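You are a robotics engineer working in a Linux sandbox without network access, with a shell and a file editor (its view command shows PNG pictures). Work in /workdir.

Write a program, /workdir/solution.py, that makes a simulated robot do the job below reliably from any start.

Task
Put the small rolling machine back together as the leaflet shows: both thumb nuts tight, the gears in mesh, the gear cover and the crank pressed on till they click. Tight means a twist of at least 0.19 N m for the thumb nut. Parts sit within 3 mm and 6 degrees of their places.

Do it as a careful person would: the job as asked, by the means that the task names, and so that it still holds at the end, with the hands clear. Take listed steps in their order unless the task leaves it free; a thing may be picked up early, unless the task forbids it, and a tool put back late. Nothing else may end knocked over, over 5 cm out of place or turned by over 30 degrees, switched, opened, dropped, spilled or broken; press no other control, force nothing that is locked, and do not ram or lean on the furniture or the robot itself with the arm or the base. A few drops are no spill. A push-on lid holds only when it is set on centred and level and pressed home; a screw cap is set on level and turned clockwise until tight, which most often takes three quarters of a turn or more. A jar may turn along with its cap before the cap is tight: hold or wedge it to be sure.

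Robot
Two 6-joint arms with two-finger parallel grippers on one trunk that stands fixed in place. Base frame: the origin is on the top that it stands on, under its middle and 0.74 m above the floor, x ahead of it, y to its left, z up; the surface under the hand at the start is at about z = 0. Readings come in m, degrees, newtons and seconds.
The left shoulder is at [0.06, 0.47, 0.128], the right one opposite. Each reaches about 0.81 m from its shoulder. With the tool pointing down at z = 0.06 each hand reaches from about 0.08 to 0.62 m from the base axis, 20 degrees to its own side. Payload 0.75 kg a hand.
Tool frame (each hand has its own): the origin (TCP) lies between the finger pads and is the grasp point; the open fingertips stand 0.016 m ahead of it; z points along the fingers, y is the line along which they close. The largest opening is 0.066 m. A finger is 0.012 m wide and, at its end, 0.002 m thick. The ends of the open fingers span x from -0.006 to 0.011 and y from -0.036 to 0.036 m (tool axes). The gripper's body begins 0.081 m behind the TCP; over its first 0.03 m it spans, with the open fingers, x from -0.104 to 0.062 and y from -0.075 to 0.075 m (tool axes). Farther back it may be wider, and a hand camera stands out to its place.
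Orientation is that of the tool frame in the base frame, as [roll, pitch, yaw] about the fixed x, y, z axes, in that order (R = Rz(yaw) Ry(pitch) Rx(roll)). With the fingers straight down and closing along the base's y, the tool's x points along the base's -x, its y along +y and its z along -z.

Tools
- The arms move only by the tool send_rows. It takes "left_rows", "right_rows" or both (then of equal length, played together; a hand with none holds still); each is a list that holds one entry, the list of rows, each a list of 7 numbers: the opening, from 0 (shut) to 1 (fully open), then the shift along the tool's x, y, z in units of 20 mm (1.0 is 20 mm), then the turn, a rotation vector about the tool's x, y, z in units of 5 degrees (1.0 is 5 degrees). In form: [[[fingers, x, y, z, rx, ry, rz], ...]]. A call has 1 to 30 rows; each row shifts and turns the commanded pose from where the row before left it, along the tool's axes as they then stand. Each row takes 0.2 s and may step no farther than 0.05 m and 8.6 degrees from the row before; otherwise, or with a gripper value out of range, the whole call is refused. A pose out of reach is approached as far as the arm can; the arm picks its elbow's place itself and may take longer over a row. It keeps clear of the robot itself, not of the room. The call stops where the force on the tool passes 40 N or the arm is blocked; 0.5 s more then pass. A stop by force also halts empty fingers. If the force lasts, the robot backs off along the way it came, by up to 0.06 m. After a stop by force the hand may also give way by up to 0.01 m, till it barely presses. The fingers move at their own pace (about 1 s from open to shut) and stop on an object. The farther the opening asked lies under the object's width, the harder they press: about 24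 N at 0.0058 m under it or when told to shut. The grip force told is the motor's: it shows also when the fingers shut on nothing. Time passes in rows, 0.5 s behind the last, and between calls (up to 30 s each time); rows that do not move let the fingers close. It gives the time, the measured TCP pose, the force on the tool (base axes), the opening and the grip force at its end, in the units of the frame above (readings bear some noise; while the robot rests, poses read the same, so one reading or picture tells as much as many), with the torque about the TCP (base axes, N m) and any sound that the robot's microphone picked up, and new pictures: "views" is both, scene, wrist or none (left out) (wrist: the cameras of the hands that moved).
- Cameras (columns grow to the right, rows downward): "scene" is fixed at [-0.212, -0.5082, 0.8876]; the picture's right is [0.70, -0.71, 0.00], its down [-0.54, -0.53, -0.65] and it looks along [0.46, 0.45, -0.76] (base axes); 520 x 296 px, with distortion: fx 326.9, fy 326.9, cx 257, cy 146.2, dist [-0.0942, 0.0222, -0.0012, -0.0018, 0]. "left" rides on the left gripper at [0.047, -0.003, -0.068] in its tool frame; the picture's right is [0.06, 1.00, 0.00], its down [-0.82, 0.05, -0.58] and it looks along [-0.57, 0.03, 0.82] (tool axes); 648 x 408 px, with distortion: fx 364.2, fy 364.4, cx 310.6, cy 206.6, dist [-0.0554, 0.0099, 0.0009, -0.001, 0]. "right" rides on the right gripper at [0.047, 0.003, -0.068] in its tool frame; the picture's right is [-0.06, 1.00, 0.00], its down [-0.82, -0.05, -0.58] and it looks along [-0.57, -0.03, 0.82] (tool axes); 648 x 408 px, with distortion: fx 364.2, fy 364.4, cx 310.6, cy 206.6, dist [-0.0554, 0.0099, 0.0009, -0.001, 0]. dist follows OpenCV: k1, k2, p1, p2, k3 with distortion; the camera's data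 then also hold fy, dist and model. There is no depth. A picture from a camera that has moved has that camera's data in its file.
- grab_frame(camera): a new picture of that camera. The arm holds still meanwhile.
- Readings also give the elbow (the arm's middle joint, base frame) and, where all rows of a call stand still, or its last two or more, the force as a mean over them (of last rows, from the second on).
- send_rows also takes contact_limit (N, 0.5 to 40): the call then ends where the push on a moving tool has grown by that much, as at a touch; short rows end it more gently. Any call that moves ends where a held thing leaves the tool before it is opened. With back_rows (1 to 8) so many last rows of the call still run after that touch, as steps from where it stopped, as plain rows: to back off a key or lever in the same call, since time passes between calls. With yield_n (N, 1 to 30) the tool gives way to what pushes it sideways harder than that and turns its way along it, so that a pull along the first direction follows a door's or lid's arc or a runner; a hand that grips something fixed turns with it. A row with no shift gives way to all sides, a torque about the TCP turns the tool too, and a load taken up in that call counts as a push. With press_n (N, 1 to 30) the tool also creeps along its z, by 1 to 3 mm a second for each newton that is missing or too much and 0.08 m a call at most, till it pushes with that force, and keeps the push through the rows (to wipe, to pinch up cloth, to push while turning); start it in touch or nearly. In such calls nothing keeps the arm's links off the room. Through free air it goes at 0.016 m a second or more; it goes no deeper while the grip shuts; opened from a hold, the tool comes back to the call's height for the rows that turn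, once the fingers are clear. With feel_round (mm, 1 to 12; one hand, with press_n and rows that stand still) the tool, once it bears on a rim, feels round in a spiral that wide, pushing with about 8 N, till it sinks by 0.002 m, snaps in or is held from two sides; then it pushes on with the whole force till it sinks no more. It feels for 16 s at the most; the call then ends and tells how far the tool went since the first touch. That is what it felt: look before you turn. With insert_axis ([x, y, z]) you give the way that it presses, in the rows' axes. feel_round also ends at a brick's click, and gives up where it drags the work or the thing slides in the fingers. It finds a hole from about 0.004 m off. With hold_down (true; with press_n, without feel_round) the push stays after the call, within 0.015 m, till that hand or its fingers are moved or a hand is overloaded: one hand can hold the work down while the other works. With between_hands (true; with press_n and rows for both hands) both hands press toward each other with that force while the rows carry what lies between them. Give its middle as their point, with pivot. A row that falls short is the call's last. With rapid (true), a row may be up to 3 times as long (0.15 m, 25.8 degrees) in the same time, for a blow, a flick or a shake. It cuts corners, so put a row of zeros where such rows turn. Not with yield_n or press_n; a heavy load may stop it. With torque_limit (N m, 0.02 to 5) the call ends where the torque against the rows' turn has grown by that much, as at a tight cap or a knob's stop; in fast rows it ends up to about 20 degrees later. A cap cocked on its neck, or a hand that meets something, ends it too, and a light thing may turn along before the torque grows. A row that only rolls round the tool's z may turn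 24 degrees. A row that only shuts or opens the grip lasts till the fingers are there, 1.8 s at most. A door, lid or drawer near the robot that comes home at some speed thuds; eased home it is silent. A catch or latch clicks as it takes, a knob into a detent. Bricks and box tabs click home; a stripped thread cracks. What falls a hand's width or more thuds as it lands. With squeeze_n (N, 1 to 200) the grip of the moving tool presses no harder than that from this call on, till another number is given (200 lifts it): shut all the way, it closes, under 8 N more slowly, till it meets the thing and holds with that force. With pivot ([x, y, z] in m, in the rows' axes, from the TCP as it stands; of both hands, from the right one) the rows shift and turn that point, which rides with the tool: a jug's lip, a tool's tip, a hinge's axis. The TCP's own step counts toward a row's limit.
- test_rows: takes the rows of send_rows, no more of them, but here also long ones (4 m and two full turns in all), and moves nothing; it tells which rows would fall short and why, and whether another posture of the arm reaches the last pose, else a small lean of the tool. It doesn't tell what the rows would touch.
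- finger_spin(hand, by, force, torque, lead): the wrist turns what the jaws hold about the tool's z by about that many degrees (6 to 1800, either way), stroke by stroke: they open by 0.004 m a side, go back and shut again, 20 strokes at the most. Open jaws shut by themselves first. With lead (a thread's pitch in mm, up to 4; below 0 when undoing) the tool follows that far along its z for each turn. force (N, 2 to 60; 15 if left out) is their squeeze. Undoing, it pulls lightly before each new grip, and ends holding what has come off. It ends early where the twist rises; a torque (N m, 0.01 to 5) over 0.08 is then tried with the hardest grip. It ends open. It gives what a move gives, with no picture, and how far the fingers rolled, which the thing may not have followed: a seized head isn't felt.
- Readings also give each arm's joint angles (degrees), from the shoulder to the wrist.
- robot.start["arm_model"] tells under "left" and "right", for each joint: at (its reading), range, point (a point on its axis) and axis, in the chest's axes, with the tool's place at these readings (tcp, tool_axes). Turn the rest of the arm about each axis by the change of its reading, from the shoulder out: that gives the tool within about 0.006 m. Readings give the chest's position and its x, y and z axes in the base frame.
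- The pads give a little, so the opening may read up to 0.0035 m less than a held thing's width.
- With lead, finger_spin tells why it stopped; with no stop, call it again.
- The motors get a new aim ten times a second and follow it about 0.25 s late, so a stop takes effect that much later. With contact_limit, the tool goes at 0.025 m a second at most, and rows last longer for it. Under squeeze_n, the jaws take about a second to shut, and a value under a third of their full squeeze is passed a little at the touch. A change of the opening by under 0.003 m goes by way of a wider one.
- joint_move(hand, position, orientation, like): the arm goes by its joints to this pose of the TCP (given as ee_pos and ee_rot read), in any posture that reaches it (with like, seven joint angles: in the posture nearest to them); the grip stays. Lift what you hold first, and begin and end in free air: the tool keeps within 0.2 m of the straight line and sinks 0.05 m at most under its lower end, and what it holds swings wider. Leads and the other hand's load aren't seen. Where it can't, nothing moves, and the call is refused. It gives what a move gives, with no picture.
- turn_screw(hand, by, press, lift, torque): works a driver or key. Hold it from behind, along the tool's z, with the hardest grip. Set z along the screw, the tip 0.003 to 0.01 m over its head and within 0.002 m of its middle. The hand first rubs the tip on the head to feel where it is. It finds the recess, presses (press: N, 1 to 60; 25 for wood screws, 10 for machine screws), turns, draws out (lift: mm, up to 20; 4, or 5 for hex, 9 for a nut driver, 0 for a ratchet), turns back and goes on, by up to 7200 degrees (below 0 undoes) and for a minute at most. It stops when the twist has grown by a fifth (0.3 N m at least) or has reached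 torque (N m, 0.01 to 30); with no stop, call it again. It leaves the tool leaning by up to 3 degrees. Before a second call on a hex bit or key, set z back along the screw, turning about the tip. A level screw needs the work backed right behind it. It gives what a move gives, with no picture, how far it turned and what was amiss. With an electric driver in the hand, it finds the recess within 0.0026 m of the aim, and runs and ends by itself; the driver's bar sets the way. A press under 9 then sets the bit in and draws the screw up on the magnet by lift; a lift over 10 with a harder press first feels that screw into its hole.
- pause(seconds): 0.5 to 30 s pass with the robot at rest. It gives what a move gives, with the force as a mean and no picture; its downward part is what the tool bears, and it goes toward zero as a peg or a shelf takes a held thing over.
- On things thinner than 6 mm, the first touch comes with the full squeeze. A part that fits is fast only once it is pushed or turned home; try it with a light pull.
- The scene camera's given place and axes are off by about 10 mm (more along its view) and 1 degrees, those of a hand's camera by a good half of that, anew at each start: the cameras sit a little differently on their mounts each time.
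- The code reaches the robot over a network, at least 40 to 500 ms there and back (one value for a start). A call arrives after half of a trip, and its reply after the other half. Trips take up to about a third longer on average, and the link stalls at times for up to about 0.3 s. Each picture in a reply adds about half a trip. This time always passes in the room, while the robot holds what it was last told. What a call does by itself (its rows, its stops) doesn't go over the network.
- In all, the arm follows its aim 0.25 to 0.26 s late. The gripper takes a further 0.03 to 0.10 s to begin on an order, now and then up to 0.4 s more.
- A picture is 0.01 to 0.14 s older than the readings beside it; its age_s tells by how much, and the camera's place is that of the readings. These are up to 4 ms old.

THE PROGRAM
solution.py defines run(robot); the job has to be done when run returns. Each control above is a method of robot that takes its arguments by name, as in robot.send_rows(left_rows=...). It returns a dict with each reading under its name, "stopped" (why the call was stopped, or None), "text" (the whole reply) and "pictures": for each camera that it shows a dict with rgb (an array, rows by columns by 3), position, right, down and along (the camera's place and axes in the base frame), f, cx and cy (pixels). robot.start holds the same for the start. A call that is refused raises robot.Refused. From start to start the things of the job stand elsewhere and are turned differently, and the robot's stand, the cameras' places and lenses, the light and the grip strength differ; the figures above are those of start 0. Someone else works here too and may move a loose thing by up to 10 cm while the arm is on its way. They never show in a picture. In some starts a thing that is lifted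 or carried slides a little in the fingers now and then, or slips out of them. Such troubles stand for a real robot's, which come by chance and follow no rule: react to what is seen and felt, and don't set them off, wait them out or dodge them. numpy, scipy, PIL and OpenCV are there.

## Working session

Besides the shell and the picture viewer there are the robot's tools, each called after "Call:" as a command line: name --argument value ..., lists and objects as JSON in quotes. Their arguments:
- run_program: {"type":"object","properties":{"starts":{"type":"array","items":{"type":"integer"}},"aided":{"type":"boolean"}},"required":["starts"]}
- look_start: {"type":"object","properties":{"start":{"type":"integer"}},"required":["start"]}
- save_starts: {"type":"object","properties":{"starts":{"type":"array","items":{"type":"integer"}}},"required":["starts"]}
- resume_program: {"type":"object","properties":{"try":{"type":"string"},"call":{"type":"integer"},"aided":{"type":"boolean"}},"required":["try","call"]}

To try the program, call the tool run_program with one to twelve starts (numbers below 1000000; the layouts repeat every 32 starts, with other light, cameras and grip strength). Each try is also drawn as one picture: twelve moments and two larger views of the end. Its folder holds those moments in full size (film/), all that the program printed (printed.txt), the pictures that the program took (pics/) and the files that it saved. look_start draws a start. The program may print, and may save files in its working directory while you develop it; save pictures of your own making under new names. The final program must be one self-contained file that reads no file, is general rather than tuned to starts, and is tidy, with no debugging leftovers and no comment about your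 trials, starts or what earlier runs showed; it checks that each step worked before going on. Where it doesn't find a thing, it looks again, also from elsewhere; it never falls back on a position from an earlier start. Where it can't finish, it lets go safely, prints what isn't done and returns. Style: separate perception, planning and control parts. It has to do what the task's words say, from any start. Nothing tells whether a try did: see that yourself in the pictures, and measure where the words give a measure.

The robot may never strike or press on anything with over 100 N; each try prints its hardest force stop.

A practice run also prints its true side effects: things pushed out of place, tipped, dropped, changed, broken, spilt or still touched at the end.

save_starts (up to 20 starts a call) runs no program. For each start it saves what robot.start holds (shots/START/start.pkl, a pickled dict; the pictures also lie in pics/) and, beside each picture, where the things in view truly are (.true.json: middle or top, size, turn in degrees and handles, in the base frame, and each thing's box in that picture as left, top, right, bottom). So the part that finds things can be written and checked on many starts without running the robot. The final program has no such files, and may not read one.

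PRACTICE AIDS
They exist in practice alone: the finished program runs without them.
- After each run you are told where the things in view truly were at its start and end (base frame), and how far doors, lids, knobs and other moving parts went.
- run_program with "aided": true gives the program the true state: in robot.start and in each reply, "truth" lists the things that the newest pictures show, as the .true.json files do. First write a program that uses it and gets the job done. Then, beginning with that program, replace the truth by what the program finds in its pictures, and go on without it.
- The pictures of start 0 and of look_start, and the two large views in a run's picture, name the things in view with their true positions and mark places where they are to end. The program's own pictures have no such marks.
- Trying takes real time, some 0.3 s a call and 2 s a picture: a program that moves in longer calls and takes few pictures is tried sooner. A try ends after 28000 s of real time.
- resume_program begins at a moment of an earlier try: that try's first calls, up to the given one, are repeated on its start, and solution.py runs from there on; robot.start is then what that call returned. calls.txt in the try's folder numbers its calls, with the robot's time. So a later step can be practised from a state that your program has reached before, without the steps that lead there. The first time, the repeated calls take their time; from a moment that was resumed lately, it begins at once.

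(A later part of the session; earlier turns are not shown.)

```bash
cd /workdir && cat src/g_plan.py src/h_grasp.py src/i_arm.py
```

```text
# ---------------------------------------------------------------------------
# Planning: free room, routes and views
# ---------------------------------------------------------------------------

DOWN = np.diag([-1.0, 1.0, -1.0])
WALL_Y = 0.565


def tool_frame(p, yaw, tilt=0.0):
    """A tool with level closing line; a tilt above 0 swings its camera up and its tips away from it."""
    return pose(rot(yaw * Z) @ DOWN @ rot(-tilt * Y), p)


class Space:
    """The room that is free for an arm with a given opening and load."""

    def __init__(self, chain, things, opening, load=None):
        self.chain, self.hand, self.load = chain, hand_shape(round(opening / MM)), load
        self.points = np.vstack([apply(thing.pose, thing.shape.skin) for thing in things])
        self.tall = self.points[self.points[:, 2] > 0.06]

    def hand_gap(self, T):
        """The least distance of the hand and its load from the things."""
        local = apply(inv(T), self.points)
        local = local[np.einsum("nk,nk->n", local, local) < 0.24 ** 2]
        if not len(local):
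            return 0.05
        near = local[np.all((local > [-0.135, -0.105, -0.19]) & (local < [0.105, 0.105, 0.045]), 1)]
        gap = self.hand.distance(near).min() if len(near) else 0.05
        if self.load:
            gap = min(gap, self.load.shape.distance(apply(inv(self.load.pose), local)).min())
        return min(gap, 0.025)

    def gap(self, q, table=True):
        """The least distance of arm, hand and load from things, wall and table."""
        T, axes, joints = self.chain.links(q + self.chain.slack(q))
        corners = apply(T, self.hand.corners)
        body = corners[self.hand.corners[:, 2] < -0.015]
        if self.load:
            corners = np.vstack([corners, apply(T @ self.load.pose, self.load.shape.corners)])
        shoulder, _, elbow, wrist = joints[:4]
        crook = shoulder + rot(-0.195 * axes[1]) @ (elbow - shoulder)
        gaps = [self.hand_gap(T), (corners if table else body)[:, 2].min(), WALL_Y - corners[:, 1].max(),
                WALL_Y - 0.03 - max(crook[1], wrist[1]) + 0.015]
        for a, b, radius in ((shoulder, crook, 0.035), (elbow, wrist, 0.035), (wrist, T[:3, 3] - 0.15 * T[:3, 2], 0.04)):
            t = np.clip((self.tall - a) @ (b - a) / norm(b - a) ** 2, 0, 1)
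            gaps.append(norm(self.tall - a - t[:, None] * (b - a)).min() - radius)
        return min(gaps)

    def sweep_is_free(self, a, b, margin, ends):
        """Whether a move by the joints keeps the margin; near the route's ends less will do."""
        n = int(travel(a, b) / 0.02) + 2
        for i in np.argsort(np.arange(1, n + 1) * 0.618 % 1):
            q = a + (b - a) * (i + 1) / n
            wanted = min([margin] + [gap - MM + 0.08 * travel(q, end) for end, gap in ends])
            if self.gap(q) < wanted:
                return False
        return True

    def ways_out(self, q):
        """(cost, waypoints) of moves that lift the hand out from among the things."""
        T = self.chain.true_pose(q)
        inward = unit((self.chain.shoulder - T[:3, 3]) * [1, 1, 0])
        first = self.chain.joints_for(shift(z=0.03) @ T)
        ways = [(0.0, [q])]
        for rise, back in itertools.product((0.03, 0.08, 0.14, 0.22), (0.0, 0.06, -0.06)):
            top = self.chain.joints_for(pose(p=rise * Z + back * inward) @ T)
            if top is not None and np.abs(top - q).max() < 80 * DEG:
                ways.append((rise + abs(back), [q, top] if first is None or rise < 0.05 else [q, first, top]))
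        return ways

    def route(self, start, goal, margin=0.014):
        """Joint waypoints from start to goal: straight if that is free, else over or round the things."""
        ends = [(start, self.gap(start)), (goal, self.gap(goal))]
        known = {}

        def free(*path):
            for a, b in zip(path, path[1:]):
                key = (a.tobytes(), b.tobytes())
                if key not in known:
                    known[key] = self.sweep_is_free(a, b, margin, ends)
                if not known[key]:
                    return False
            return True

        outs, homes = self.ways_out(start), self.ways_out(goal)
        for (_, out), (_, home) in sorted(itertools.product(outs, homes), key=lambda p: p[0][0] + p[1][0])[:60]:
            if free(*out) and free(*home) and free(out[-1], home[-1]):
                return (out + home[::-1])[1:]
        trees = [[way for _, way in ways if free(*way)] for ways in (outs, homes)]
        rng = np.random.default_rng(0)
        for n in range(900):
            grown, other = trees[n % 2], trees[1 - n % 2]
            q = grown[rng.integers(len(grown))][-1] + rng.normal(size=6) * rng.choice([3, 8, 20]) * DEG
            q = np.clip(q + rng.uniform(0, 0.4) * (other[0][0] - q), Chain.LOW, Chain.HIGH)
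            way, back = (min(tree, key=lambda way: travel(way[-1], q)) for tree in (grown, other))
            if free(way[-1], q):
                grown.append(way + [q])
                if free(q, back[-1]):
                    path = (way + [q] + back[::-1])[::-1 if n % 2 else 1]
                    for i in range(len(path) - 2, 0, -1):
                        if free(path[i - 1], path[i + 1]):
                            del path[i]
                    return path[1:]
        return None


def travel(a, b):
    """About how far the hand's outermost points go between two sets of joints."""
    return np.abs(b - a) @ [0.45, 0.45, 0.4, 0.22, 0.22, 0.12]


def arm_things(chain, q):
    """An arm that stands still, as obstacles for the other one."""
    T, _, (shoulder, _, elbow, wrist, *_) = chain.links(q + chain.slack(q))
    things = [Thing(ARM_HAND, T)]
    for a, b in ((shoulder, elbow), (elbow, wrist)):
        along = unit(b - a)
        across = unit(np.cross(along, [0.1, 0.2, 1.3]))
        things.append(Thing(ARM_LINK, pose(np.c_[across, np.cross(along, across), along], a)))
    return things


def strain(q):
    """A cost that grows as joints near their limits and the wrist twists."""
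    room = np.minimum(q - Chain.LOW, Chain.HIGH - q)
    return np.sum(np.maximum(0, 1 - room / (12 * DEG)) ** 2) + 0.15 * q[3] ** 2 + 0.05 * q[5] ** 2


def view_joints(space, mount, target, distance, bearing, slant, roll=0.0, high=14 * DEG):
    """Joints that show a target so far above the picture's middle, from a bearing and a slant off the vertical."""
    towards = -np.array([np.sin(slant) * np.cos(bearing), np.sin(slant) * np.sin(bearing), np.cos(slant)])
    heading = yaw_to(target - distance * towards - space.chain.shoulder) + roll
    ahead = np.array([np.cos(heading), np.sin(heading), 0])
    right = unit(np.cross(ahead, towards))
    R = np.c_[right, np.cross(towards, right), towards] @ rot(-high * X)
    return space.chain.joints_for(pose(R, target - distance * towards) @ inv(mount))


# ---------------------------------------------------------------------------
# Planning: grips that suit both where a part waits and where it goes
# ---------------------------------------------------------------------------

PAD = np.array([1.0, 0.0, 9.0]) * MM
TIP_ENDS = np.array([[-5, 0, 16], [9.5, 0, 16]]) * MM
TILTS = np.array([0, 12, -12, 24, -24, 36, -36, 48]) * DEG
SPARE = 12 * MM


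def grip_on(shape, turn, tilt):
    """The tool's pose in a part's frame."""
    T = tool_frame((0, 0, 0), turn, tilt) @ pose(p=-PAD)
    return shift(z=HANDLING[shape].tips * MM - apply(T, TIP_ENDS)[:, 2].min()) @ T


def column_cost(space, T, heights, wanted):
    """The cost of moving the tool straight up and down through these heights over a pose."""
    joints = [space.chain.joints_for(shift(z=h) @ T) for h in heights]
    if any(q is None for q in joints) or np.abs(joints[0] - joints[-1]).max() > 70 * DEG:
        return np.inf
    least = np.inf
    for q in joints:
        least = min(least, space.gap(q, table=False))
        if least < 0.5 * MM:
            return np.inf
    return max(map(strain, joints)) + 3 * max(0, 1 - least / wanted) ** 2


def pick_heights(shape):
    handling = HANDLING[shape]
    clear = shape.corners[:, 2].max() - handling.tips * MM + 14 * MM
    return 0, 0.5 * clear, max(clear, handling.lift * MM)


def pick_options(space, part, tilt):
    """(cost, turn) of the ways to take a part with the tool so tilted, the best first."""
    turns = HANDLING[part.shape].turns or np.arange(24) * np.pi / 12
    costs = [column_cost(space, part.pose @ grip_on(part.shape, turn, tilt), pick_heights(part.shape), 10 * MM)
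             for turn in turns]
    return sorted((cost, turn) for cost, turn in zip(costs, turns) if cost < np.inf)


def place_options(space, place, shape, grip, rise):
    """(cost, pose) of the part in its place, in all its like-looking turns, the best first."""
    period = HANDLING[shape].period or np.pi / 12
    poses = [place @ upright((0, 0, 0), k * period) for k in range(round(2 * np.pi / period))]
    costs = [column_cost(space, T @ grip, (0, 0.5 * rise, rise), 6 * MM) for T in poses]
    return sorted(((cost, T) for cost, T in zip(costs, poses) if cost < np.inf), key=lambda option: option[0])


def plan_grip(space, part, place, rise, tilts=TILTS):
    """(cost, grip) of the best grip for carrying a part to a place; None if there is none."""
    best = None
    for tilt in tilts:
        if best and best[0] < 2 * abs(tilt):
            break
        options = pick_options(space, part, tilt)
        for cost, turn in options[:2 if HANDLING[part.shape].period > TOOTH else 1]:
            grip = grip_on(part.shape, turn, tilt)
            places = place_options(space, place, part.shape, grip, rise)
            if places and (not best or cost + places[0][0] + 2 * abs(tilt) < best[0]):
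                best = cost + places[0][0] + 2 * abs(tilt), grip
    return best


# ---------------------------------------------------------------------------
# Control: one arm
# ---------------------------------------------------------------------------

FULL_OPENING = 0.066


class Arm:
    """Moves an arm by its joints, allowing for their friction, and takes its pictures."""

    PLAY = np.array([0.35, 0.48, 0.41, 0.16, 0.12, 0.33]) * DEG
    STILL = np.array([0.1, 0.1, 0.13, 0.1, 0.1, 0.15]) * DEG

    def __init__(self, robot, side):
        self.robot, self.side = robot, side
        shoulder = np.add(robot.start["chest position"], robot.start["arm_model"][side]["point"][1])
        self.chain = Chain(side, shoulder)
        self.read(robot.start)
        self.mount = inv(self.chain.forward(self.q)) @ Picture(robot.start["pictures"][side]).pose
        self.aim, self.drift, self.grip = self.q, np.zeros(6), 1.0
        self.load = None

    def read(self, reply):
        self.reply = reply
        R = Rotation.from_euler("xyz", reply[self.side + "_ee_rot"], degrees=True).as_matrix()
        rough = np.delete(reply[self.side + "_joint angles"], 2) * DEG
        q = self.chain.inverse(pose(R, reply[self.side + "_ee_pos"]))
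        self.q = q if q is not None and np.abs(q - rough).max() < DEG else rough
        self.opening = reply[self.side + "_opening"]
        self.force = np.array(reply[self.side + "_contact_force"])

    @property
    def tool(self):
        return self.chain.true_pose(self.q)

    def bias(self, q):
        """How far a joint's aim must lie from it to bear the arm's weight."""
        upper, _, hand = self.chain.levers(q)
        prior = [0, -0.68 - 0.5 * upper - 0.4 * hand, -0.47 - 0.7 * upper + 0.6 * hand, 0, 0.2 * upper - hand, 0]
        return np.array(prior) * DEG + self.drift

    def renew_aim(self, rise=0.004):
        """Give the arm an aim outright, so that the rows start from a known one."""
        T = shift(z=rise) @ self.chain.forward(self.q + self.bias(self.q))
        angles = Rotation.from_matrix(T[:3, :3]).as_euler("xyz", degrees=True)
        self.read(self.robot.joint_move(hand=self.side, position=T[:3, 3].tolist(), orientation=angles.tolist(),
                                        like=list(self.reply[self.side + "_joint angles"])))
        self.aim = self.chain.inverse(T)

    def rows_along(self, aims, pace):
        rows, last = [], self.aim
        for q in aims:
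            n = 1
            while True:
                poses = [self.chain.forward(last + (q - last) * i / n) for i in range(n + 1)]
                steps = np.array([untwist(inv(A) @ B) for A, B in zip(poses, poses[1:])])
                excess = max(norm(steps[:, :3]).max() / pace, norm(steps[:, 3:]).max() / (8.3 * DEG))
                if excess <= 1:
                    break
                n = max(n + 1, int(n * excess))
            for i, step in enumerate(steps):
                row = np.r_[self.grip, step[:3] / 0.02, step[3:] / (5 * DEG)]
                rows.append((row.tolist(), last + (q - last) * (i + 1) / n))
            last = q
        return rows

    def send(self, aims, pace=0.04, **options):
        """Send the joints through these aims; tells why the arm stopped, if it did."""
        rows = self.rows_along(aims, pace)
        for first in range(0, len(rows), 30):
            batch = rows[first:first + 30]
            self.read(self.robot.send_rows(**{self.side + "_rows": [[row for row, _ in batch]]}, **options))
            self.aim = batch[-1][1]
            if self.reply["stopped"] or "out of reach" in self.reply["text"]:
                self.aim = self.q
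                return self.reply["stopped"] or "out of reach"
        return None

    def follow(self, path, free=True, **options):
        """Go through joint readings, with the aim ahead of each joint by its friction."""
        aims, last, sense = [], self.q, np.zeros(6)
        for q in path:
            moves = np.abs(q - last) > self.STILL
            sense = np.where(moves, np.sign(q - last), sense)
            aims.append(q + self.bias(q) + sense * self.PLAY)
            last = np.where(moves, q, last)
        stopped = self.send(aims + aims[-1:], **options)
        if free and not stopped:
            lead = self.aim - self.q - self.bias(self.q)
            expected = np.where(sense != 0, sense * self.PLAY, np.clip(lead, -self.PLAY, self.PLAY))
            self.drift = np.clip(self.drift + 0.55 * (lead - expected), -2.5 * DEG, 2.5 * DEG)
        return stopped

    def joints_for(self, T):
        q = self.chain.joints_for(T)
        if q is None:
            raise Trouble("a pose is out of reach")
        return q

    def move(self, T, pace=0.012, **options):
        """Move the tool straight to a pose."""
        A = self.tool
        n = int(max(norm(T[:3, 3] - A[:3, 3]) / (0.8 * pace), norm(untwist(inv(A) @ T)[3:]) / (6 * DEG))) + 1
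        return self.follow([self.joints_for(blend(A, T, (i + 1) / n)) for i in range(n)], **options)

    def settle(self, T, across=0.9 * MM, up=1.0 * MM, turn=0.6 * DEG, point=(0, 0, 0), tries=6):
        """Repeat a move until a point of the tool is near enough; the demand eases with each try."""
        for n in range(tries):
            miss, ease = apply(T, point) - apply(self.tool, point), 1 + 0.12 * n
            if norm(miss[:2]) < across * ease and abs(miss[2]) < up * ease \
                    and norm(untwist(inv(T) @ self.tool)[3:]) < turn * ease:
                break
            self.follow([self.joints_for(T)])

    def set_fingers(self, opening, **options):
        self.grip = float(np.clip(opening / FULL_OPENING, 0, 1))
        self.send([self.aim] * 2, **options)

    def picture(self):
        self.send([self.aim], views="wrist")
        picture = Picture(self.reply["pictures"][self.side])
        picture.pose, picture.joints = self.tool @ self.mount, self.q
        picture.mask_fingers(self.mount, self.opening)
        return picture
```

```bash
cd /workdir && cat x/dev.py x/lab.py x/e3.py x/e4.py tools/build.py tools/ld.py tools/fits.py tools/feas.py tools/mont.py
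```

```text
import pickle,time,os
np.set_printoptions(precision=2,suppress=True,linewidth=220)
LOGF=open('log.txt','w');T0=time.time()
def say(*a): print(*a,file=LOGF,flush=True)
class Tap:
    def __init__(s,robot): s.r=robot;s.start=robot.start;s.Refused=robot.Refused;s.n=0;s.truth=list(robot.start.get('truth',[]))
    def __getattr__(s,k):
        f=getattr(s.r,k)
        def g(**kw):
            d=f(**kw);s.n+=1
            if d.get('truth'): s.truth=d['truth']
            head=d['text'].split('\nclock:')[0] if not d['text'].startswith('clock') else ''
            extra=[l for l in d['text'].split('\n') if not l.startswith(('clock','left_','right_','chest','left joints','right joints','stops so far'))]
            if extra: say('   #',s.n,k,' | '.join(extra)[:600])
            return d
        return g
def six(D): return np.r_[D[:3,3]/MM,rotvec(D[:3,:3])/DEG]

VERB=[0];_send=Arm.send
def send(s,aims,*a,**k):
    q0=s.q;c0=s.aim;r=_send(s,aims,*a,**k)
    if VERB[0]: say('    ',s.robot.n,s.side[0],len(aims),'daim',(aims[-1]-c0)/DEG,'dq',(s.q-q0)/DEG,'lead',(s.aim-s.q)/DEG,'p',s.tool[:3,3]/MM,'F',s.force)
    return r
Arm.send=send
import json
SHAPES={s.name:s for s in HANDLING}|{HOUSING.name:HOUSING}
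class Lab:
    def __init__(s,robot,start):
        s.r=Tap(robot);s.L=Arm(s.r,'left');s.R=Arm(s.r,'right');s.shots=[];s.fitted=[];s.step=0
        s.things=[Thing(SHAPES[t['name']],upright([*t['centre'][:2],t['foot_top_z'][0]],t['yaw']*DEG)@shift(-.0327*(t['name']=='crank'))) for t in robot.start['truth'] if t['name'] in SHAPES]
        inr=[t for t in s.things if t.shape in(LONG_ROLLER,SHORT_ROLLER,WIPER,TUBE)]
        c=np.mean([t.pose[:3,3] for t in inr],0)*[1,1,0]
        s.things+=[Thing(RACK,upright(c,yaw_of(inr[0].pose))),Thing(MAST,np.eye(4)),Thing(FOOT,shift(.06,.47)),Thing(FOOT,shift(.06,-.47)),Thing(LEAFLET,shift(.47,.108))]
        s.H=s.get(HOUSING)
    def get(s,shape,k=0): return [t for t in s.things if t.shape is shape][k]
    def all(s): return s.things+[Thing(t.shape,s.H.pose@t.pose) for t in s.fitted]
    def space(s,a,skip=(),opening=None,load=True):
        o=s.R if a is s.L else s.L;return Space(a.chain,[t for t in s.all() if t not in skip]+arm_things(o.chain,o.q),opening or a.opening,a.load if load else None)
    def go(s,a,q,**k):
        t=time.time();r=s.space(a).route(a.q,q)
        if time.time()-t>1: say('slow route',time.time()-t)
        if r is None: pickle.dump((s.space(a).__dict__|dict(hand=a.opening,load=a.load and (a.load.shape.name,a.load.pose),chain=a.chain.__dict__),a.q,q),open('noroute.pkl','wb'));raise Trouble('no route')
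        st=a.follow(r,**k)
        if st: raise Trouble(st)
    def view(s,a,target,dist,bearing,slant,tag=''):
        sp=s.space(a);best=None
        home=yaw_to(a.chain.shoulder-target)
        for dd,db,ds,roll in itertools.product((0,.03,.06,.1),(0,.4,-.4),(0,-.25,.25),(0,.6,-.6,1.2,-1.2,2,-2,3)):
            c=dd*8+abs(db)+abs(ds)*2+abs(roll)*.2
            if best and c>best[0]: continue
            q=view_joints(sp,a.mount,target,dist+dd,home+bearing+db,max(0,slant+ds),roll)
            if q is None: continue
            c+=strain(q)
            if (best is None or c<best[0]) and sp.gap(q)>.018: best=(c,q)
        if best is None: raise Trouble('no view')
        s.go(a,best[1]);return s.snap(a,tag)
    def snap(s,a,tag=''):
        p=a.picture();s.shots.append(dict(data=a.reply['pictures'][a.side],q=a.q,side=a.side,pose=p.pose,tool=a.tool,opening=a.opening,n=s.r.n,tag=tag,truth=s.r.truth,fits=[]));return p
    def loc(s,p,shape,guess,spread,others=(),tag=''):
        f=locate(p,shape,guess,spread,others);s.shots[-1]['fits'].append((shape.name,guess,f.pose,spread,[(a.name,b) for a,b in others]))
        say('  loc',len(s.shots)-1,tag,shape.name,round(f.support,2),f.count,six(inv(guess)@f.pose),'sd',norm(f.spread)/sigmas(1,1,1,1,1,1));return f
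    def truth(s,name,near):
        c=[t for t in s.r.truth if t['name']==name]
        if c:
            t=min(c,key=lambda t:norm(np.array(t['centre'])-near));H=[t for t in s.r.truth if t['name']=='end housing']
            rel=apply(inv(upright([*H[0]['centre'][:2],0],H[0]['yaw']*DEG)),t['centre'])/MM if H else None
            say('  TRUTH',name,t['centre'],'rel',rel,'yaw',t['yaw'],'tilt',t['tilt'],t['foot_top_z'],'housing',[(h['centre'],h['yaw'],h['tilt']) for h in H])
    def mount(s,a):
        shots=[]
        for o in(.03,.008,.066):
            a.set_fingers(o);p=a.picture();shots.append((Picture(a.reply['pictures'][a.side]),a.opening))
        m=fit_mount(shots,a.mount);say('mount',six(inv(a.mount)@m));a.mount=m
    def calibrate(s,a,thing):
        cal=Calibration(a.chain,a.mount,thing.pose);target=apply(thing.pose,[0,0,.05])
        for k,(d,b,sl) in enumerate([(.27,0,.2),(.25,1.4,.5),(.25,-1.4,.5),(.24,3.1,.4),(.22,0,.6),(.22,0,0)]):
            try: p=s.view(a,target,d,b,sl)
            except Trouble: continue
            others=[(t.shape,t.pose) for t in s.things if t is not thing]
            f=s.loc(p,thing.shape,cal.landmark(),cal.spread(a.q) if k else spread_about(inv(thing.pose)@p.pose,10,10,6,2.5,2.5,4),others)
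            if f.support>.6: cal.add(a.q,inv(p.pose)@f.pose,f.information);a.mount=cal.mount()
        say(cal.x[:9]/DEG,six(inv(thing.pose)@cal.landmark()));thing.pose=cal.landmark()
    def park(s,a): s.go(a,a.joints_for(tool_frame([.32,.43*a.chain.sign,.27],-.15*a.chain.sign)))
    def save(s): pickle.dump(s.shots,open('shots.pkl','wb'))
    def keep(s,name):
        st=dict(things=[(t.shape.name,t.pose) for t in s.things],fitted=[(t.shape.name,t.pose) for t in s.fitted],step=s.step,n=s.r.n,arms=[{k:v for k,v in a.__dict__.items() if k in('mount','aim','drift','grip')}|dict(off=a.chain.offsets,sag=a.chain.sag,load=a.load and (a.load.shape.name,a.load.pose)) for a in(s.L,s.R)])
        pickle.dump(st,open(f'state_{s.r.n}.pkl','wb'));say('STATE',name,s.r.n,'wall %.0f'%(time.time()-T0))
    @staticmethod
    def resume(robot,path):
        st=pickle.load(open(path,'rb'));s=Lab.__new__(Lab);s.r=Tap(robot);s.r.n=st['n'];s.shots=[];s.step=st['step']
        al=SHAPES|{x.name:x for x in(RACK,MAST,FOOT,LEAFLET)};s.things=[Thing(al[n],p) for n,p in st['things']];s.fitted=[Thing(al[n],p) for n,p in st['fitted']];s.H=s.get(HOUSING)
        for side,d in zip(('left','right'),st['arms']):
            a=Arm.__new__(Arm);a.robot=s.r;a.side=side;a.chain=Chain(side,[.06,.47 if side=='left' else -.47,.128]);a.chain.offsets=d.pop('off');a.chain.sag=d.pop('sag');l=d.pop('load');a.__dict__.update(d);a.load=l and Thing(al[l[0]],l[1]);a.read(robot.start);setattr(s,side[0].upper(),a)
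        return s
    def others(s,*skip): return [(t.shape,t.pose) for t in s.all() if t not in skip and t.shape in SHAPES.values()]
    def pick(s,a,t,place,rise,tilts=TILTS):
        h=HANDLING[t.shape];op=h.width*MM+SPARE;top=t.shape.corners[:,2].max()
        a.set_fingers(.066);p=s.view(a,apply(t.pose,[0,0,top-.005]),.15,0,.4)
        tall=top>.1
        f=s.loc(p,t.shape,t.pose,spread_about([0,0,0],5,5,1.5,*[1.5 if tall else .3]*2,(18 if t.shape is GEAR else 3) if h.period else 0),s.others(t),'far');t.pose=f.pose
        _,grip=plan_grip(s.space(a,[t],op-.003),t,place,rise,tilts);say('grip',six(grip))
        a.set_fingers(op);H=shift(z=pick_heights(t.shape)[2])@t.pose@grip;s.go(a,a.joints_for(H));p=s.snap(a)
        f=s.loc(p,t.shape,t.pose,np.c_[f.spread,spread_about(inv(t.pose)@p.pose,.7,.7,.7,.2,.2,.2)][:,:],s.others(t),'near');t.pose=f.pose
        T=t.pose@grip;n0=s.r.n;a.move(shift(z=.006)@T);a.settle(shift(z=.006)@T,2*MM,2*MM,DEG,PAD,2);a.move(T);a.settle(T,1.1*MM,.9*MM,.8*DEG,PAD);e0=six(inv(T)@a.tool)
        a.set_fingers(0);say('pick',t.shape.name,'calls',s.r.n-n0,'err',e0,'after',six(inv(T)@a.tool),'open',a.opening,'grip',a.reply[a.side+'_grasp_force'],'F',a.force)
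        G=inv(grip);m=inv(a.tool)@t.pose;D=untwist(m@grip);D[[1,3,5]]=0;a.load=Thing(t.shape,twist(D)@G);s.things.remove(t)
        a.move(shift(z=h.lift*MM)@a.tool);s.in_hand(a,s.snap(a))
    def in_hand(s,a,p):
        l=a.load;T=a.tool@l.pose;sp=spread_about(inv(l.pose)@pose(p=PAD),1.5,.3,1.5,.4,2,3 if l.shape is GEAR else .5)
        f=s.loc(p,l.shape,T,sp,tag='hand');new=inv(a.tool)@f.pose;say('     in hand change',six(new@inv(l.pose)),'foot',(new[:3,3]-l.pose[:3,3])/MM);l.pose=new
    def see_machine(s,a,p):
        oth=s.others(s.H)+([(a.load.shape,a.tool@a.load.pose)] if a.load else [])
        f=s.loc(p,HOUSING,s.H.pose,spread_about([0,0,.06],2,2,1,.3,.3,1),oth,'machine')
        if f.support>.5: s.H.pose=f.pose
    def approach(s,a,st):
        h=HANDLING[st.shape];rise=(st.start-st.seat+8)*MM
        place=s.H.pose@shift(st.x*MM,0,st.seat*MM)
        c,P=place_options(s.space(a,(),h.width*MM+.008,False),place,st.shape,inv(a.load.pose),rise)[0];rel=upright(place[:3,3]*0,yaw_of(inv(place)@P));rel=shift(st.x*MM,0,st.seat*MM)@rel
        sp=s.space(a);best=None;side=h.width*MM/2+.014
        T=s.H.pose@shift(0,0,(st.start-st.seat+10)*MM)@rel@inv(a.load.pose)
        for d in ([s.H.pose[:3,1]*k for k in(.03,-.03)] if st.start<100 else [T[:3,1]*k for k in(side,-side)] if st.shape is TUBE else [Z*.008]):
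            q=a.chain.joints_for(pose(p=d)@T)
            if q is not None:
                c=-sp.gap(q)
                if best is None or c<best[0]-.002: best=(c,q)
        s.go(a,best[1]);p=s.snap(a);s.in_hand(a,p);s.see_machine(a,p)
        return rel
    def foot(s,a,rel): return six(inv(s.H.pose@shift(rel[0,3]))@a.tool@a.load.pose@inv(pose(rel[:3,:3])))
    def at(s,a,st,rel,z,dx=0,dy=0): return s.H.pose@shift(dx*MM,dy*MM,(z-st.seat)*MM)@rel@inv(a.load.pose)
    def release(s,a,st,rel):
        a.set_fingers(a.opening+.009);s.fitted.append(Thing(st.shape,rel));l=a.load;a.load=None
        a.move(shift(z=max(.03,(200-st.seat-HANDLING[st.shape].tips)*MM if st.seat>100 else .04))@a.tool);s.snap(a,'after');s.truth(st.shape.name,apply(s.H.pose@rel,[0,0,.01]))
def insert(s,a,st,rel):
    pt=a.load.pose[:3,3]
    a.move(s.at(a,st,rel,st.start+8));say(' hover',s.foot(a,rel))
    if st.start>st.mouth: a.settle(s.at(a,st,rel,st.start+6),point=pt,up=2*MM)
    for k in range(6):
        T=s.at(a,st,rel,st.mouth+3.5);a.move(T);n0=s.r.n;a.settle(T,.7*MM,1.5*MM,point=pt);say(' settled',s.r.n-n0,s.foot(a,rel),a.force)
        a.move(s.at(a,st,rel,st.mouth-6),pace=.003,free=False);f=s.foot(a,rel);say(' peck',k,f,a.force)
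        if f[2]<st.mouth-3: break
    else: raise Trouble('not in')
    a.move(s.at(a,st,rel,st.seat+4),pace=.008,free=False,contact_limit=15);say(' near',s.foot(a,rel),a.force)
    a.move(s.at(a,st,rel,st.seat-4),pace=.003,free=False);say(' seat',s.foot(a,rel),a.force)
def run(robot):
    s=Lab(robot,17);L=s.L
    try:
        L.renew_aim(.02);s.park(s.R);s.mount(L);s.calibrate(L,s.H)
        while s.step<7:
            s.keep(f'step {s.step}');st=STEPS[s.step]
            s.pick(L,s.get(st.shape),s.H.pose@shift(st.x*MM,0,st.seat*MM),(st.start-st.seat+8)*MM)
            rel=s.approach(L,st);insert(s,L,st,rel);s.release(L,st,rel);s.step+=1
        s.keep('end')
    finally: s.save();print(time.time()-T0)
def run(robot):
    s=Lab.resume(robot,'/workdir/runs/017_start17/state_149.pkl');L=a=s.L
    try:
        st=STEPS[s.step]
        s.pick(L,s.get(st.shape),s.H.pose@shift(st.x*MM,0,st.seat*MM),(st.start-st.seat+8)*MM)
        rel=s.approach(L,st);s.keep('held');pt=a.load.pose[:3,3]
        for mode,dx,dy in(('peck',0,0),('peck',0,0),('peck',.8,0),('peck',-.8,0),('peck',0,.8),('peck',0,-.8),('wig',2,0),('wig',0,2),('wig',-2,0),('feel',2,0),('feel',0,-2.5)):
            a.move(s.at(a,st,rel,st.mouth+8));T=s.at(a,st,rel,st.mouth+3.5,dx,dy);a.move(T);a.settle(T,.6*MM,1.2*MM,point=pt);say(mode,dx,dy,'settled',s.foot(a,rel),a.force)
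            a.move(s.at(a,st,rel,st.mouth-(2.5 if mode!='feel' else 0),dx,dy),pace=.002,free=False);f=s.foot(a,rel);say('   touch',f,a.force)
            if mode=='peck':
                a.move(s.at(a,st,rel,st.mouth-5,dx,dy),pace=.002,free=False);f=s.foot(a,rel);say('   deeper',f,a.force)
            if mode=='wig':
                a.follow([a.joints_for(s.at(a,st,rel,st.mouth-3.5,dx+r*np.cos(k),dy+r*np.sin(k))) for k,r in zip(np.arange(26)*np.pi/4,np.r_[np.linspace(1,3.5,25),0])],free=False);say('   wig',s.foot(a,rel),a.force)
            if mode=='feel':
                a.read(s.r.send_rows(left_rows=[[[0,0,0,0,0,0,0]]*3],press_n=5,feel_round=4));say('   feel',s.foot(a,rel),a.force,a.reply['clock'])
                s.truth(st.shape.name,a.tool[:3,3]);a.aim=a.q
                a.move(s.at(a,st,rel,st.mouth+10),free=False);a.renew_aim()
            if mode!='peck' or dy<0:
                a.move(s.at(a,st,rel,st.mouth+10));a.move(s.at(a,st,rel,st.mouth+10)@shift(y=-.02));p=s.snap(a);s.in_hand(a,p);s.see_machine(a,p);s.truth(st.shape.name,a.tool[:3,3])
    finally: s.save();print(time.time()-T0)
import sys,glob
parts=[open(f).read() for f in sorted(glob.glob('/workdir/src/*.py'))]
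for extra in sys.argv[1:]: parts.append('\n\n'+open(f'/workdir/x/{extra}.py').read())
s=''.join(parts);compile(s,'solution.py','exec');open('/workdir/solution.py','w').write(s);print(len(s.splitlines()),'lines')
import glob,pickle,sys,time,json
exec(''.join(open(f).read() for f in sorted(glob.glob('/workdir/src/*.py'))))
np.set_printoptions(precision=2,suppress=True,linewidth=200)
def six(D): return np.r_[D[:3,3]/MM,rotvec(D[:3,:3])/DEG]
def pic(s):
    p=Picture(s['data']);p.pose=s['pose'];p.joints=s['q'];p.mask_fingers(inv(s['tool'])@s['pose'],s['opening']);return p
def draw(p,items,sc=3,half=None,centre=None,others=(),gain=1):
    im=cv2.resize(np.clip(p.rgb[:,:,::-1].astype(float)*gain,0,255).astype(np.uint8),None,fx=sc,fy=sc,interpolation=cv2.INTER_CUBIC);allp=[]
    for k,(sh,T,*o) in enumerate(items):
        pts=visible_edges(p,sh,T,o[0] if o else others)[0]
        if not len(pts): continue
        u=p.pixels(apply(T,pts));ok=p.shows(apply(T,pts));allp.append(u[ok])
        for a in u[ok]: cv2.circle(im,tuple(((a+.5)*sc*8-4).astype(int)),8,[(0,0,255),(0,255,0),(255,0,255),(0,255,255)][k%4],-1,cv2.LINE_AA,3)
    if half:
        c=np.array(centre) if centre is not None else (np.vstack(allp).mean(0) if sum(map(len,allp)) else p.centre);c=(c*sc).astype(int);h=int(half*sc)
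        im=np.pad(im,((h,h),(h,h),(0,0)))[c[1]:c[1]+2*h,c[0]:c[0]+2*h]
    return im
def sheet(ims,cols,out):
    h=max(i.shape[0] for i in ims);w=max(i.shape[1] for i in ims);ims=[np.pad(i,((0,h-i.shape[0]),(0,w-i.shape[1]),(0,0))) for i in ims]
    while len(ims)%cols: ims.append(ims[0]*0)
    cv2.imwrite(out,np.vstack([np.hstack(ims[i:i+cols]) for i in range(0,len(ims),cols)]))
def label(im,t): im=np.ascontiguousarray(im);cv2.putText(im,t,(3,13),0,.45,(0,255,255),1);return im
def dims(build,x0,pics,T0,sig=(2,2,.2,.1,.1,.01),psig=.7,cam=(.4,.4,.4,.1,.1,.1)):
    x=np.array(x0,float);n=len(x);m=len(pics);g=np.zeros(6);c=np.zeros((m,6))
    P=np.r_[np.broadcast_to(psig,n),sigmas(*sig),np.tile(sigmas(*cam),m)]
    f=[locate(p,build(*x),T0,np.diag(sigmas(*sig))) for p in pics];T0=max(f,key=lambda a:a.support*min(a.count,60)).pose
    for it,reach in enumerate((5,4,3,3,2,2,2,1.5,1.5)):
        H=np.diag(P**-2.);b=-np.r_[x-x0,g,c.ravel()]/P**2;sh=build(*x);res=[]
        for i,p in enumerate(pics):
            T=T0@twist(g+c[i]);eye=apply(inv(T),p.pose[:3,3]);pts,tan,sg=sh.edges(eye);ok=~sh.hides(pts,eye,-.35*MM)&p.shows(apply(T,pts))
            if ok.sum()<5: continue
            u,nr,J=linearise(p,T,pts[ok],tan[ok]);off,st=p.find_edges(u,nr,sg[ok],np.full(len(u),float(reach)));A=np.zeros((len(u),len(P)))
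            for k in range(n):
                for e in(1e-3,-1e-3):
                    p2=build(*(x+np.eye(n)[k]*e)).edges(eye)[0]
                    if len(p2)==len(pts): A[:,k]=(J[:,:3]*(p2-pts)[ok]).sum(1)/e;break
            A[:,n:n+6]=J;A[:,n+6+6*i:n+12+6*i]=J;w=st**2/(st**2+14**2)/.3**2/(1+(off/(.5*reach))**2)**2
            H+=A.T@(A*w[:,None]);b+=A.T@(w*off);res.append(np.mean((abs(off)<.9)*np.minimum(st/16,1)))
        d=np.linalg.solve(H,b);x=x+d[:n];g=g+d[n:n+6];c=c+d[n+6:].reshape(m,6)
    print('x',x,'sd',np.sqrt(np.diag(np.linalg.inv(H)))[:n],'sup',np.array(res),'pose',six(T0@twist(g)))
    return build(*x),[T0@twist(g+c[i]) for i in range(m)]
# fits.py run out cols scale half idx...
exec(open('/workdir/tools/ld.py').read())
SH={v.name:v for v in list(globals().values()) if isinstance(v,Shape)}
S=pickle.load(open(sys.argv[1]+'/shots.pkl','rb'));ims=[]
for i in map(int,sys.argv[6:]):
    s=S[i];p=pic(s);half=int(sys.argv[5]);sc=float(sys.argv[4])
    im=draw(p,[(SH[n],T,[(SH[a],b) for a,b in o]) for n,g,T,sp,o in s["fits"]],sc,half or None,gain=1.3)
    ims.append(label(im,f"{i} {s['tag']}"))
sheet(ims,int(sys.argv[3]),sys.argv[2])
exec(open('/workdir/tools/ld.py').read())
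SH={s.name:s for s in HANDLING}|{HOUSING.name:HOUSING}
def world(s):
    T=json.load(open(f'shots/{s}/pics/000_scene.true.json'))['things']
    for f in('left','right'):
        for t in json.load(open(f'shots/{s}/pics/000_{f}.true.json'))['things']:
            if not any(u['name']==t['name'] and u['centre']==t['centre'] for u in T): T.append(t)
    th=[Thing(SH[t['name']],upright([*t['centre'][:2],t['foot_top_z'][0]],t['yaw']*DEG)@shift(-.0327*(t['name']=='crank'))) for t in T if t['name'] in SH]
    inr=[t for t in th if t.shape in(LONG_ROLLER,SHORT_ROLLER,WIPER,TUBE)]
    c=np.mean([t.pose[:3,3] for t in inr],0)*[1,1,0]
    return th+[Thing(RACK,upright(c,yaw_of(inr[0].pose))),Thing(MAST,np.eye(4)),Thing(FOOT,shift(.06,.47)),Thing(FOOT,shift(.06,-.47)),Thing(LEAFLET,shift(.47,.108))]
if __name__=='__main__':
  for s in range(int(sys.argv[1]),int(sys.argv[2])):
    th=world(s);H=[t for t in th if t.shape is HOUSING][0];done=[];o=[];t0=time.time();ch=[Chain('left',[.06,.47,.128]),Chain('right',[.06,-.47,.128])]
    for st in STEPS:
        ps=[t for t in th if t.shape is st.shape and t not in done];place=H.pose@shift(st.x*MM,0,st.seat*MM)
        if not ps: o.append('  ?  ');continue
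        p=ps[0];r=None;others=[t for t in th if t is not p];rise=(st.start-st.seat+8)*MM
        for c in ch:
            sp=Space(c,others,HANDLING[st.shape].width*MM+SPARE*.7);r=plan_grip(sp,p,place,rise,TILTS if st.shape is not NUT else [0])
            if r: o.append(f"{'LR'[c.sign<0]}{np.arcsin(-r[1][2,0]*-1)/DEG:+3.0f}{'*' if r[0]>2 else ' '}");break
        if not r:
            pk=[any(pick_options(Space(c,others,HANDLING[st.shape].width*MM+SPARE*.7),p,t) for t in TILTS) for c in ch]
            pl=[any(place_options(Space(c,others,HANDLING[st.shape].width*MM+SPARE*.7),place,st.shape,grip_on(st.shape,0,t),rise) for t in (TILTS if st.shape is not NUT else [0])) for c in ch]
            o.append(''.join(a if k else '.' for a,k in zip('lr',pk))+'>'+''.join(a if k else '.' for a,k in zip('lr',pl)))
        p.pose=place;done.append(p)
    print(f'{s:2d} r={norm(H.pose[:2,3]-[.06,.47]):.2f}',*o,f'{time.time()-t0:.0f}s',flush=True)
import sys,cv2,numpy as np
out=sys.argv[1];cols=int(sys.argv[2]);sc=float(sys.argv[3]);fs=sys.argv[4:]
ims=[]
for f in fs:
    im=cv2.imread(f); im=cv2.resize(im,None,fx=sc,fy=sc,interpolation=cv2.INTER_CUBIC if sc>1 else cv2.INTER_AREA)
    cv2.putText(im,f[-32:],(3,12),0,0.4,(0,255,255),1); ims.append(im)
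h=max(i.shape[0] for i in ims);w=max(i.shape[1] for i in ims)
rows=(len(ims)+cols-1)//cols
M=np.zeros((rows*h,cols*w,3),np.uint8)
for k,i in enumerate(ims): M[k//cols*h:k//cols*h+i.shape[0],k%cols*w:k%cols*w+i.shape[1]]=i
cv2.imwrite(out,M)
```

View /workdir/start0/pics/000_scene.png

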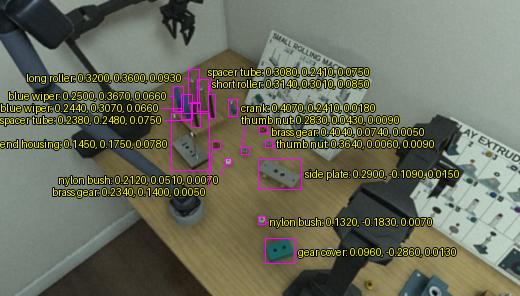

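```bash
cd /workdir && ls -t v | head -50; ls runs; ls runs/017_start17 runs/018_start17; tail -30 runs/017_start17/log.txt | cut -c1-220
```

```text
a.png
f0.txt
f1.txt
b.png
hous.pkl
fing.pkl
lay1.png
lay0.png
002_start1
004_start0
005_start17
005_start4
005_start7
006_start0
006_start9
007_start0
008_start0
009_start0
010_start0
011_start0
012_start0
013_start0
014_start0
014_start4
015_start17
016_start17
017_start17
018_start17
runs/017_start17:
calls.txt
film
film.png
log.txt
pics
printed.txt
shots.pkl
solution.py
state_127.pkl
state_149.pkl
state_20.pkl
state_47.pkl
state_70.pkl
state_97.pkl

runs/018_start17:
calls.txt
film
film.png
log.txt
pics
printed.txt
shots.pkl
solution.py
state_162.pkl
  loc 29 machine end housing 0.85 91 [-1.78 -0.89 -0.89 -0.03 -0.05 -0.07] sd [0.24 0.09 0.56 0.08 0.28 0.14]
 hover [  1.86   0.07 163.97  -0.14  -0.02  -0.  ]
 settled 1 [  0.38   0.28 159.28  -0.03   0.08  -0.02] [ 1.3 -3.8  2.1]
 peck 0 [  0.44   0.32 149.92   0.16  -0.23  -0.05] [ 2.2 -4.3  2.5]
 near [ 2.37  0.64 33.12  0.33 -0.75  0.07] [ 1.2 -2.3  2. ]
 seat [ 2.46  0.8  26.63  0.42 -0.86  0.16] [ 0.  -0.2  9.8]
  TRUTH spacer tube [0.245, 0.087, 0.081] rel [54.23 -0.27 81.  ] yaw 12.0 tilt 0 [0.026, 0.136] housing [([0.25, 0.141, 0.078], -95.0, 0)]
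STATE step 5 149 wall 280
  loc 31 far spacer tube 0.91 124 [-1.6   0.73 -0.01 -0.13  0.06 -0.  ] sd [0.1  0.14 0.53 0.09 0.06 0.  ]
grip [   0.5     0.87  102.     90.   -155.88   -0.  ]
  loc 32 near spacer tube 0.88 124 [ 0.09 -0.02  0.14  0.12 -0.03 -0.01] sd [0.07 0.08 0.29 0.06 0.05 0.2 ]
pick spacer tube calls 3 err [-0.77  0.2  -0.77  0.02 -0.28 -0.03] after [-0.49  0.23 -0.46  0.02 -0.18 -0.23] open 0.0118 grip 29.5 F [-0.2 -0.5  4.3]
  loc 33 hand spacer tube 0.92 91 [ 0.39  0.16 -0.01  0.07 -0.15  0.  ] sd [0.06 0.07 0.21 0.06 0.05 0.5 ]
     in hand change [-0.09 -0.08  0.    0.1  -0.14 -0.  ] foot [-0.34 -0.26  0.01]
  loc 34 hand spacer tube 0.63 91 [ 0.03 -0.02  0.11  0.02 -0.05 -0.  ] sd [0.08 0.08 0.23 0.07 0.05 0.5 ]
     in hand change [ 0.08  0.03 -0.11  0.04 -0.04  0.  ] foot [ 0.   -0.04 -0.11]
  loc 34 machine end housing 0.92 100 [-1.28  0.86 -0.08 -0.12 -0.03 -0.09] sd [0.69 0.07 0.5  0.06 0.24 0.11]
 hover [  0.63   0.03 164.63   0.06  -0.08  -0.08]
 settled 0 [  0.34   0.11 159.74   0.16  -0.08   0.01] [ 1.4 -2.   0.9]
 peck 0 [  0.78   0.79 157.29   0.73  -0.71   0.09] [ 0.4  0.5 11.9]
 settled 0 [ -0.41  -0.2  158.33  -0.13   0.33   0.11] [-2.3  1.6 -2.5]
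 peck 1 [  0.71   0.82 157.41   0.93  -0.81  -0.11] [ 1.3 -0.4  7.5]
 settled 1 [ -0.26  -0.58 159.54   0.07   0.12   0.11] [-0.8  1.6 -2.1]
 peck 2 [  1.19   0.78 157.2    0.83  -0.81   0.09] [ 0.1 -0.2 13. ]
 settled 0 [ -0.13  -0.23 158.03  -0.03   0.13   0.01] [-2.3  2.6 -1.9]
 peck 3 [  0.94   0.2  157.29   0.73  -0.71  -0.01] [0.1 0.1 7.5]
 settled 2 [  0.5   -0.44 159.63   0.06   0.02  -0.09] [-0.4  0.9 -0.2]
 peck 4 [  1.93   0.57 157.18   0.62  -0.9   -0.01] [ 0.6 -1.   7.4]
 settled 0 [ -0.42  -0.36 159.34   0.16  -0.08   0.11] [-2.1  2.5 -2.3]
 peck 5 [  2.07   1.56 157.29   0.72  -0.91   0.09] [ 0.   0.6 12.5]
```

```bash
cd /workdir && python -c "
import json
d=json.load(open('shots/17/pics/000_scene.true.json'))
print(d.keys())
for t in d['things']: print({k:v for k,v in t.items() if k not in ('box',)})
" | cut -c1-330
```

```text
dict_keys(['time_s', 'things'])
{'name': 'end housing', 'centre': [0.25, 0.141, 0.078], 'size': [0.132, 0.066, 0.156], 'yaw': -95.0, 'tilt': 0, 'foot_top_z': [0.0, 0.156]}
{'name': 'long roller', 'centre': [0.36, 0.412, 0.093], 'size': [0.025, 0.025, 0.168], 'yaw': -99.0, 'tilt': 0, 'foot_top_z': [0.009, 0.177]}
{'name': 'short roller', 'centre': [0.351, 0.353, 0.085], 'size': [0.025, 0.025, 0.152], 'yaw': -99.0, 'tilt': 0, 'foot_top_z': [0.009, 0.161]}
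{'name': 'side plate', 'centre': [0.344, -0.045, 0.015], 'size': [0.132, 0.054, 0.006], 'yaw': -96.0, 'tilt': 0, 'foot_top_z': [0.012, 0.018]}
{'name': 'blue wiper', 'centre': [0.291, 0.422, 0.066], 'size': [0.006, 0.02, 0.12], 'yaw': -99.0, 'tilt': 0, 'foot_top_z': [0.006, 0.126]}
{'name': 'spacer tube', 'centre': [0.342, 0.293, 0.075], 'size': [0.013, 0.012, 0.11], 'yaw': -99.0, 'tilt': 0, 'foot_top_z': [0.02, 0.13]}
{'name': 'nylon bush', 'centre': [0.355, 0.114, 0.007], 'size': [0.021, 0.02, 0.014], 'yaw': 180.0, 'tilt': 0, 'foot_top_z': [0.0, 0.014]}
{'name': 'brass gear', 'centre': [0.43, 0.116, 0.005], 'size': [0.03, 0.029, 0.01], 'yaw': -71.0, 'tilt': 0, 'foot_top_z': [0.0, 0.01]}
{'name': 'blue wiper', 'centre': [0.282, 0.363, 0.066], 'size': [0.006, 0.02, 0.12], 'yaw': -99.0, 'tilt': 0, 'foot_top_z': [0.006, 0.126]}
{'name': 'spacer tube', 'centre': [0.273, 0.304, 0.075], 'size': [0.013, 0.012, 0.11], 'yaw': -99.0, 'tilt': 0, 'foot_top_z': [0.02, 0.13]}
{'name': 'nylon bush', 'centre': [0.377, 0.184, 0.007], 'size': [0.021, 0.02, 0.014], 'yaw': 162.0, 'tilt': 0, 'foot_top_z': [0.0, 0.014]}
{'name': 'brass gear', 'centre': [0.34, -0.15, 0.005], 'size': [0.03, 0.029, 0.01], 'yaw': 96.0, 'tilt': 0, 'foot_top_z': [0.0, 0.01]}
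{'name': 'thumb nut', 'centre': [0.073, 0.179, 0.009], 'size': [0.025, 0.024, 0.017], 'yaw': 47.0, 'tilt': 0, 'foot_top_z': [0.0, 0.017]}
{'name': 'thumb nut', 'centre': [0.212, -0.076, 0.009], 'size': [0.025, 0.024, 0.017], 'yaw': 35.0, 'tilt': 0, 'foot_top_z': [0.0, 0.017]}
{'name': 'gear cover', 'centre': [0.091, -0.154, 0.013], 'size': [0.068, 0.042, 0.026], 'yaw': 176.0, 'tilt': 0, 'foot_top_z': [0.0, 0.026]}
{'name': 'crank', 'centre': [0.132, 0.122, 0.018], 'size': [0.083, 0.018, 0.036], 'yaw': -87.0, 'tilt': 0, 'foot_top_z': [0.0, 0.036]}
```

```bash
cd /workdir && ls runs/002_start1 runs/002_start1/pics runs/004_start0/pics | head -40; ls pics | head; cat runs/017_start17/printed.txt | tail -30 | cut -c1-300
```

```text
runs/002_start1:
pics

runs/002_start1/pics:
000_left.json
000_left.png
000_right.json
000_right.png
000_scene.json
000_scene.png

runs/004_start0/pics:
000_left.json
000_left.png
000_right.json
000_right.png
000_scene.json
000_scene.png
002_left.json
002_left.png
003_left.json
003_left.png
005_left.json
005_left.png
006_left.json
006_left.png
007_left.json
007_left.png
009_left.json
009_left.png
011_left.json
011_left.png
013_left.json
013_left.png
014_left.json
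014_left.png
015_left.json
015_left.png
018_right.json
018_right.png
326.1580903530121
Traceback (most recent call last):
  File "solution.py", line 1208, in run
    rel=s.approach(L,st);insert(s,L,st,rel);s.release(L,st,rel);s.step+=1
                         ~~~~~~^^^^^^^^^^^^
  File "solution.py", line 1198, in insert
    else: raise Trouble('not in')
          ^^^^^^^^^^^^^^^^^^^^^^^
<run_path>.Trouble: not in
```

```bash
cd /workdir && python tools/mont.py v/a.png 3 0.6 runs/004_start0/pics/0{02,03,05,06,07,09,11,13,14}_left.png
```

```text
(no output)
```

View /workdir/v/a.png

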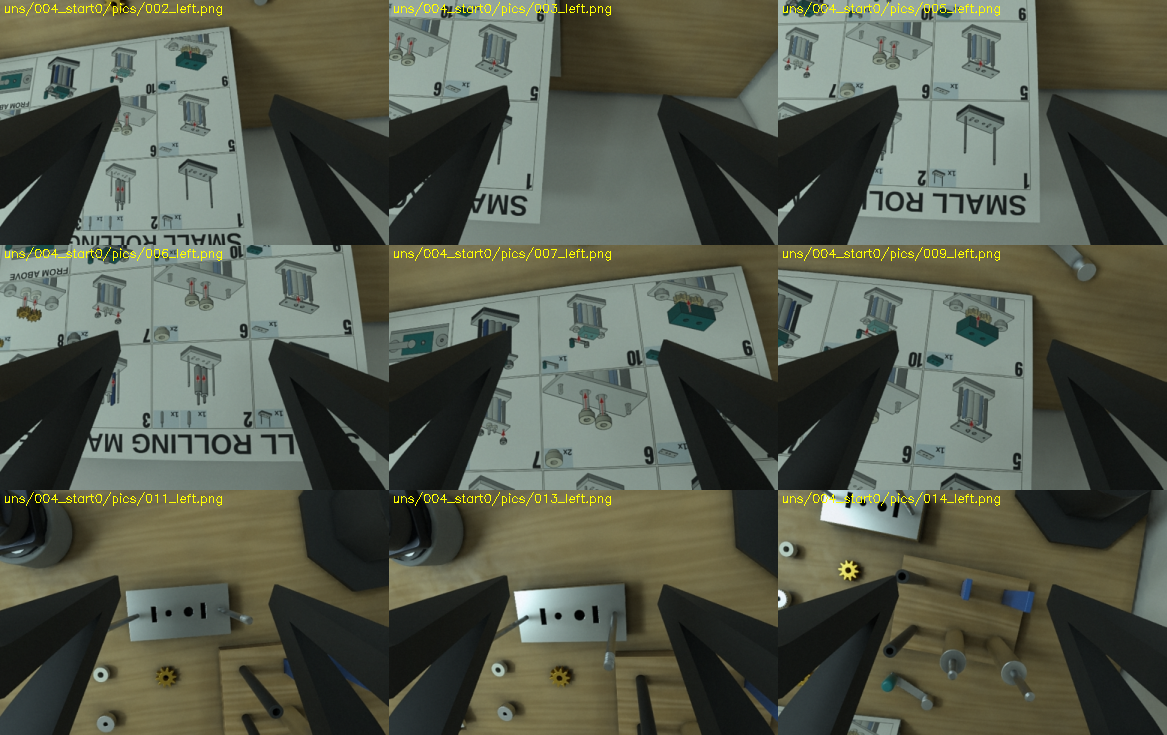

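```bash
cd /workdir && python -c "
import cv2,numpy as np
a=cv2.imread('runs/004_start0/pics/007_left.png')[20:300];b=cv2.imread('runs/004_start0/pics/006_left.png')[0:200]
im=np.vstack([a,b])[::-1,::-1]
cv2.imwrite('v/a.png',np.clip(cv2.resize(im,None,fx=2.3,fy=2.3,interpolation=cv2.INTER_CUBIC)*1.5,0,255))"
```

```text
[ WARN:0@0.106] global loadsave.cpp:1063 imwrite_ Unsupported depth image for selected encoder is fallbacked to CV_8U.
```

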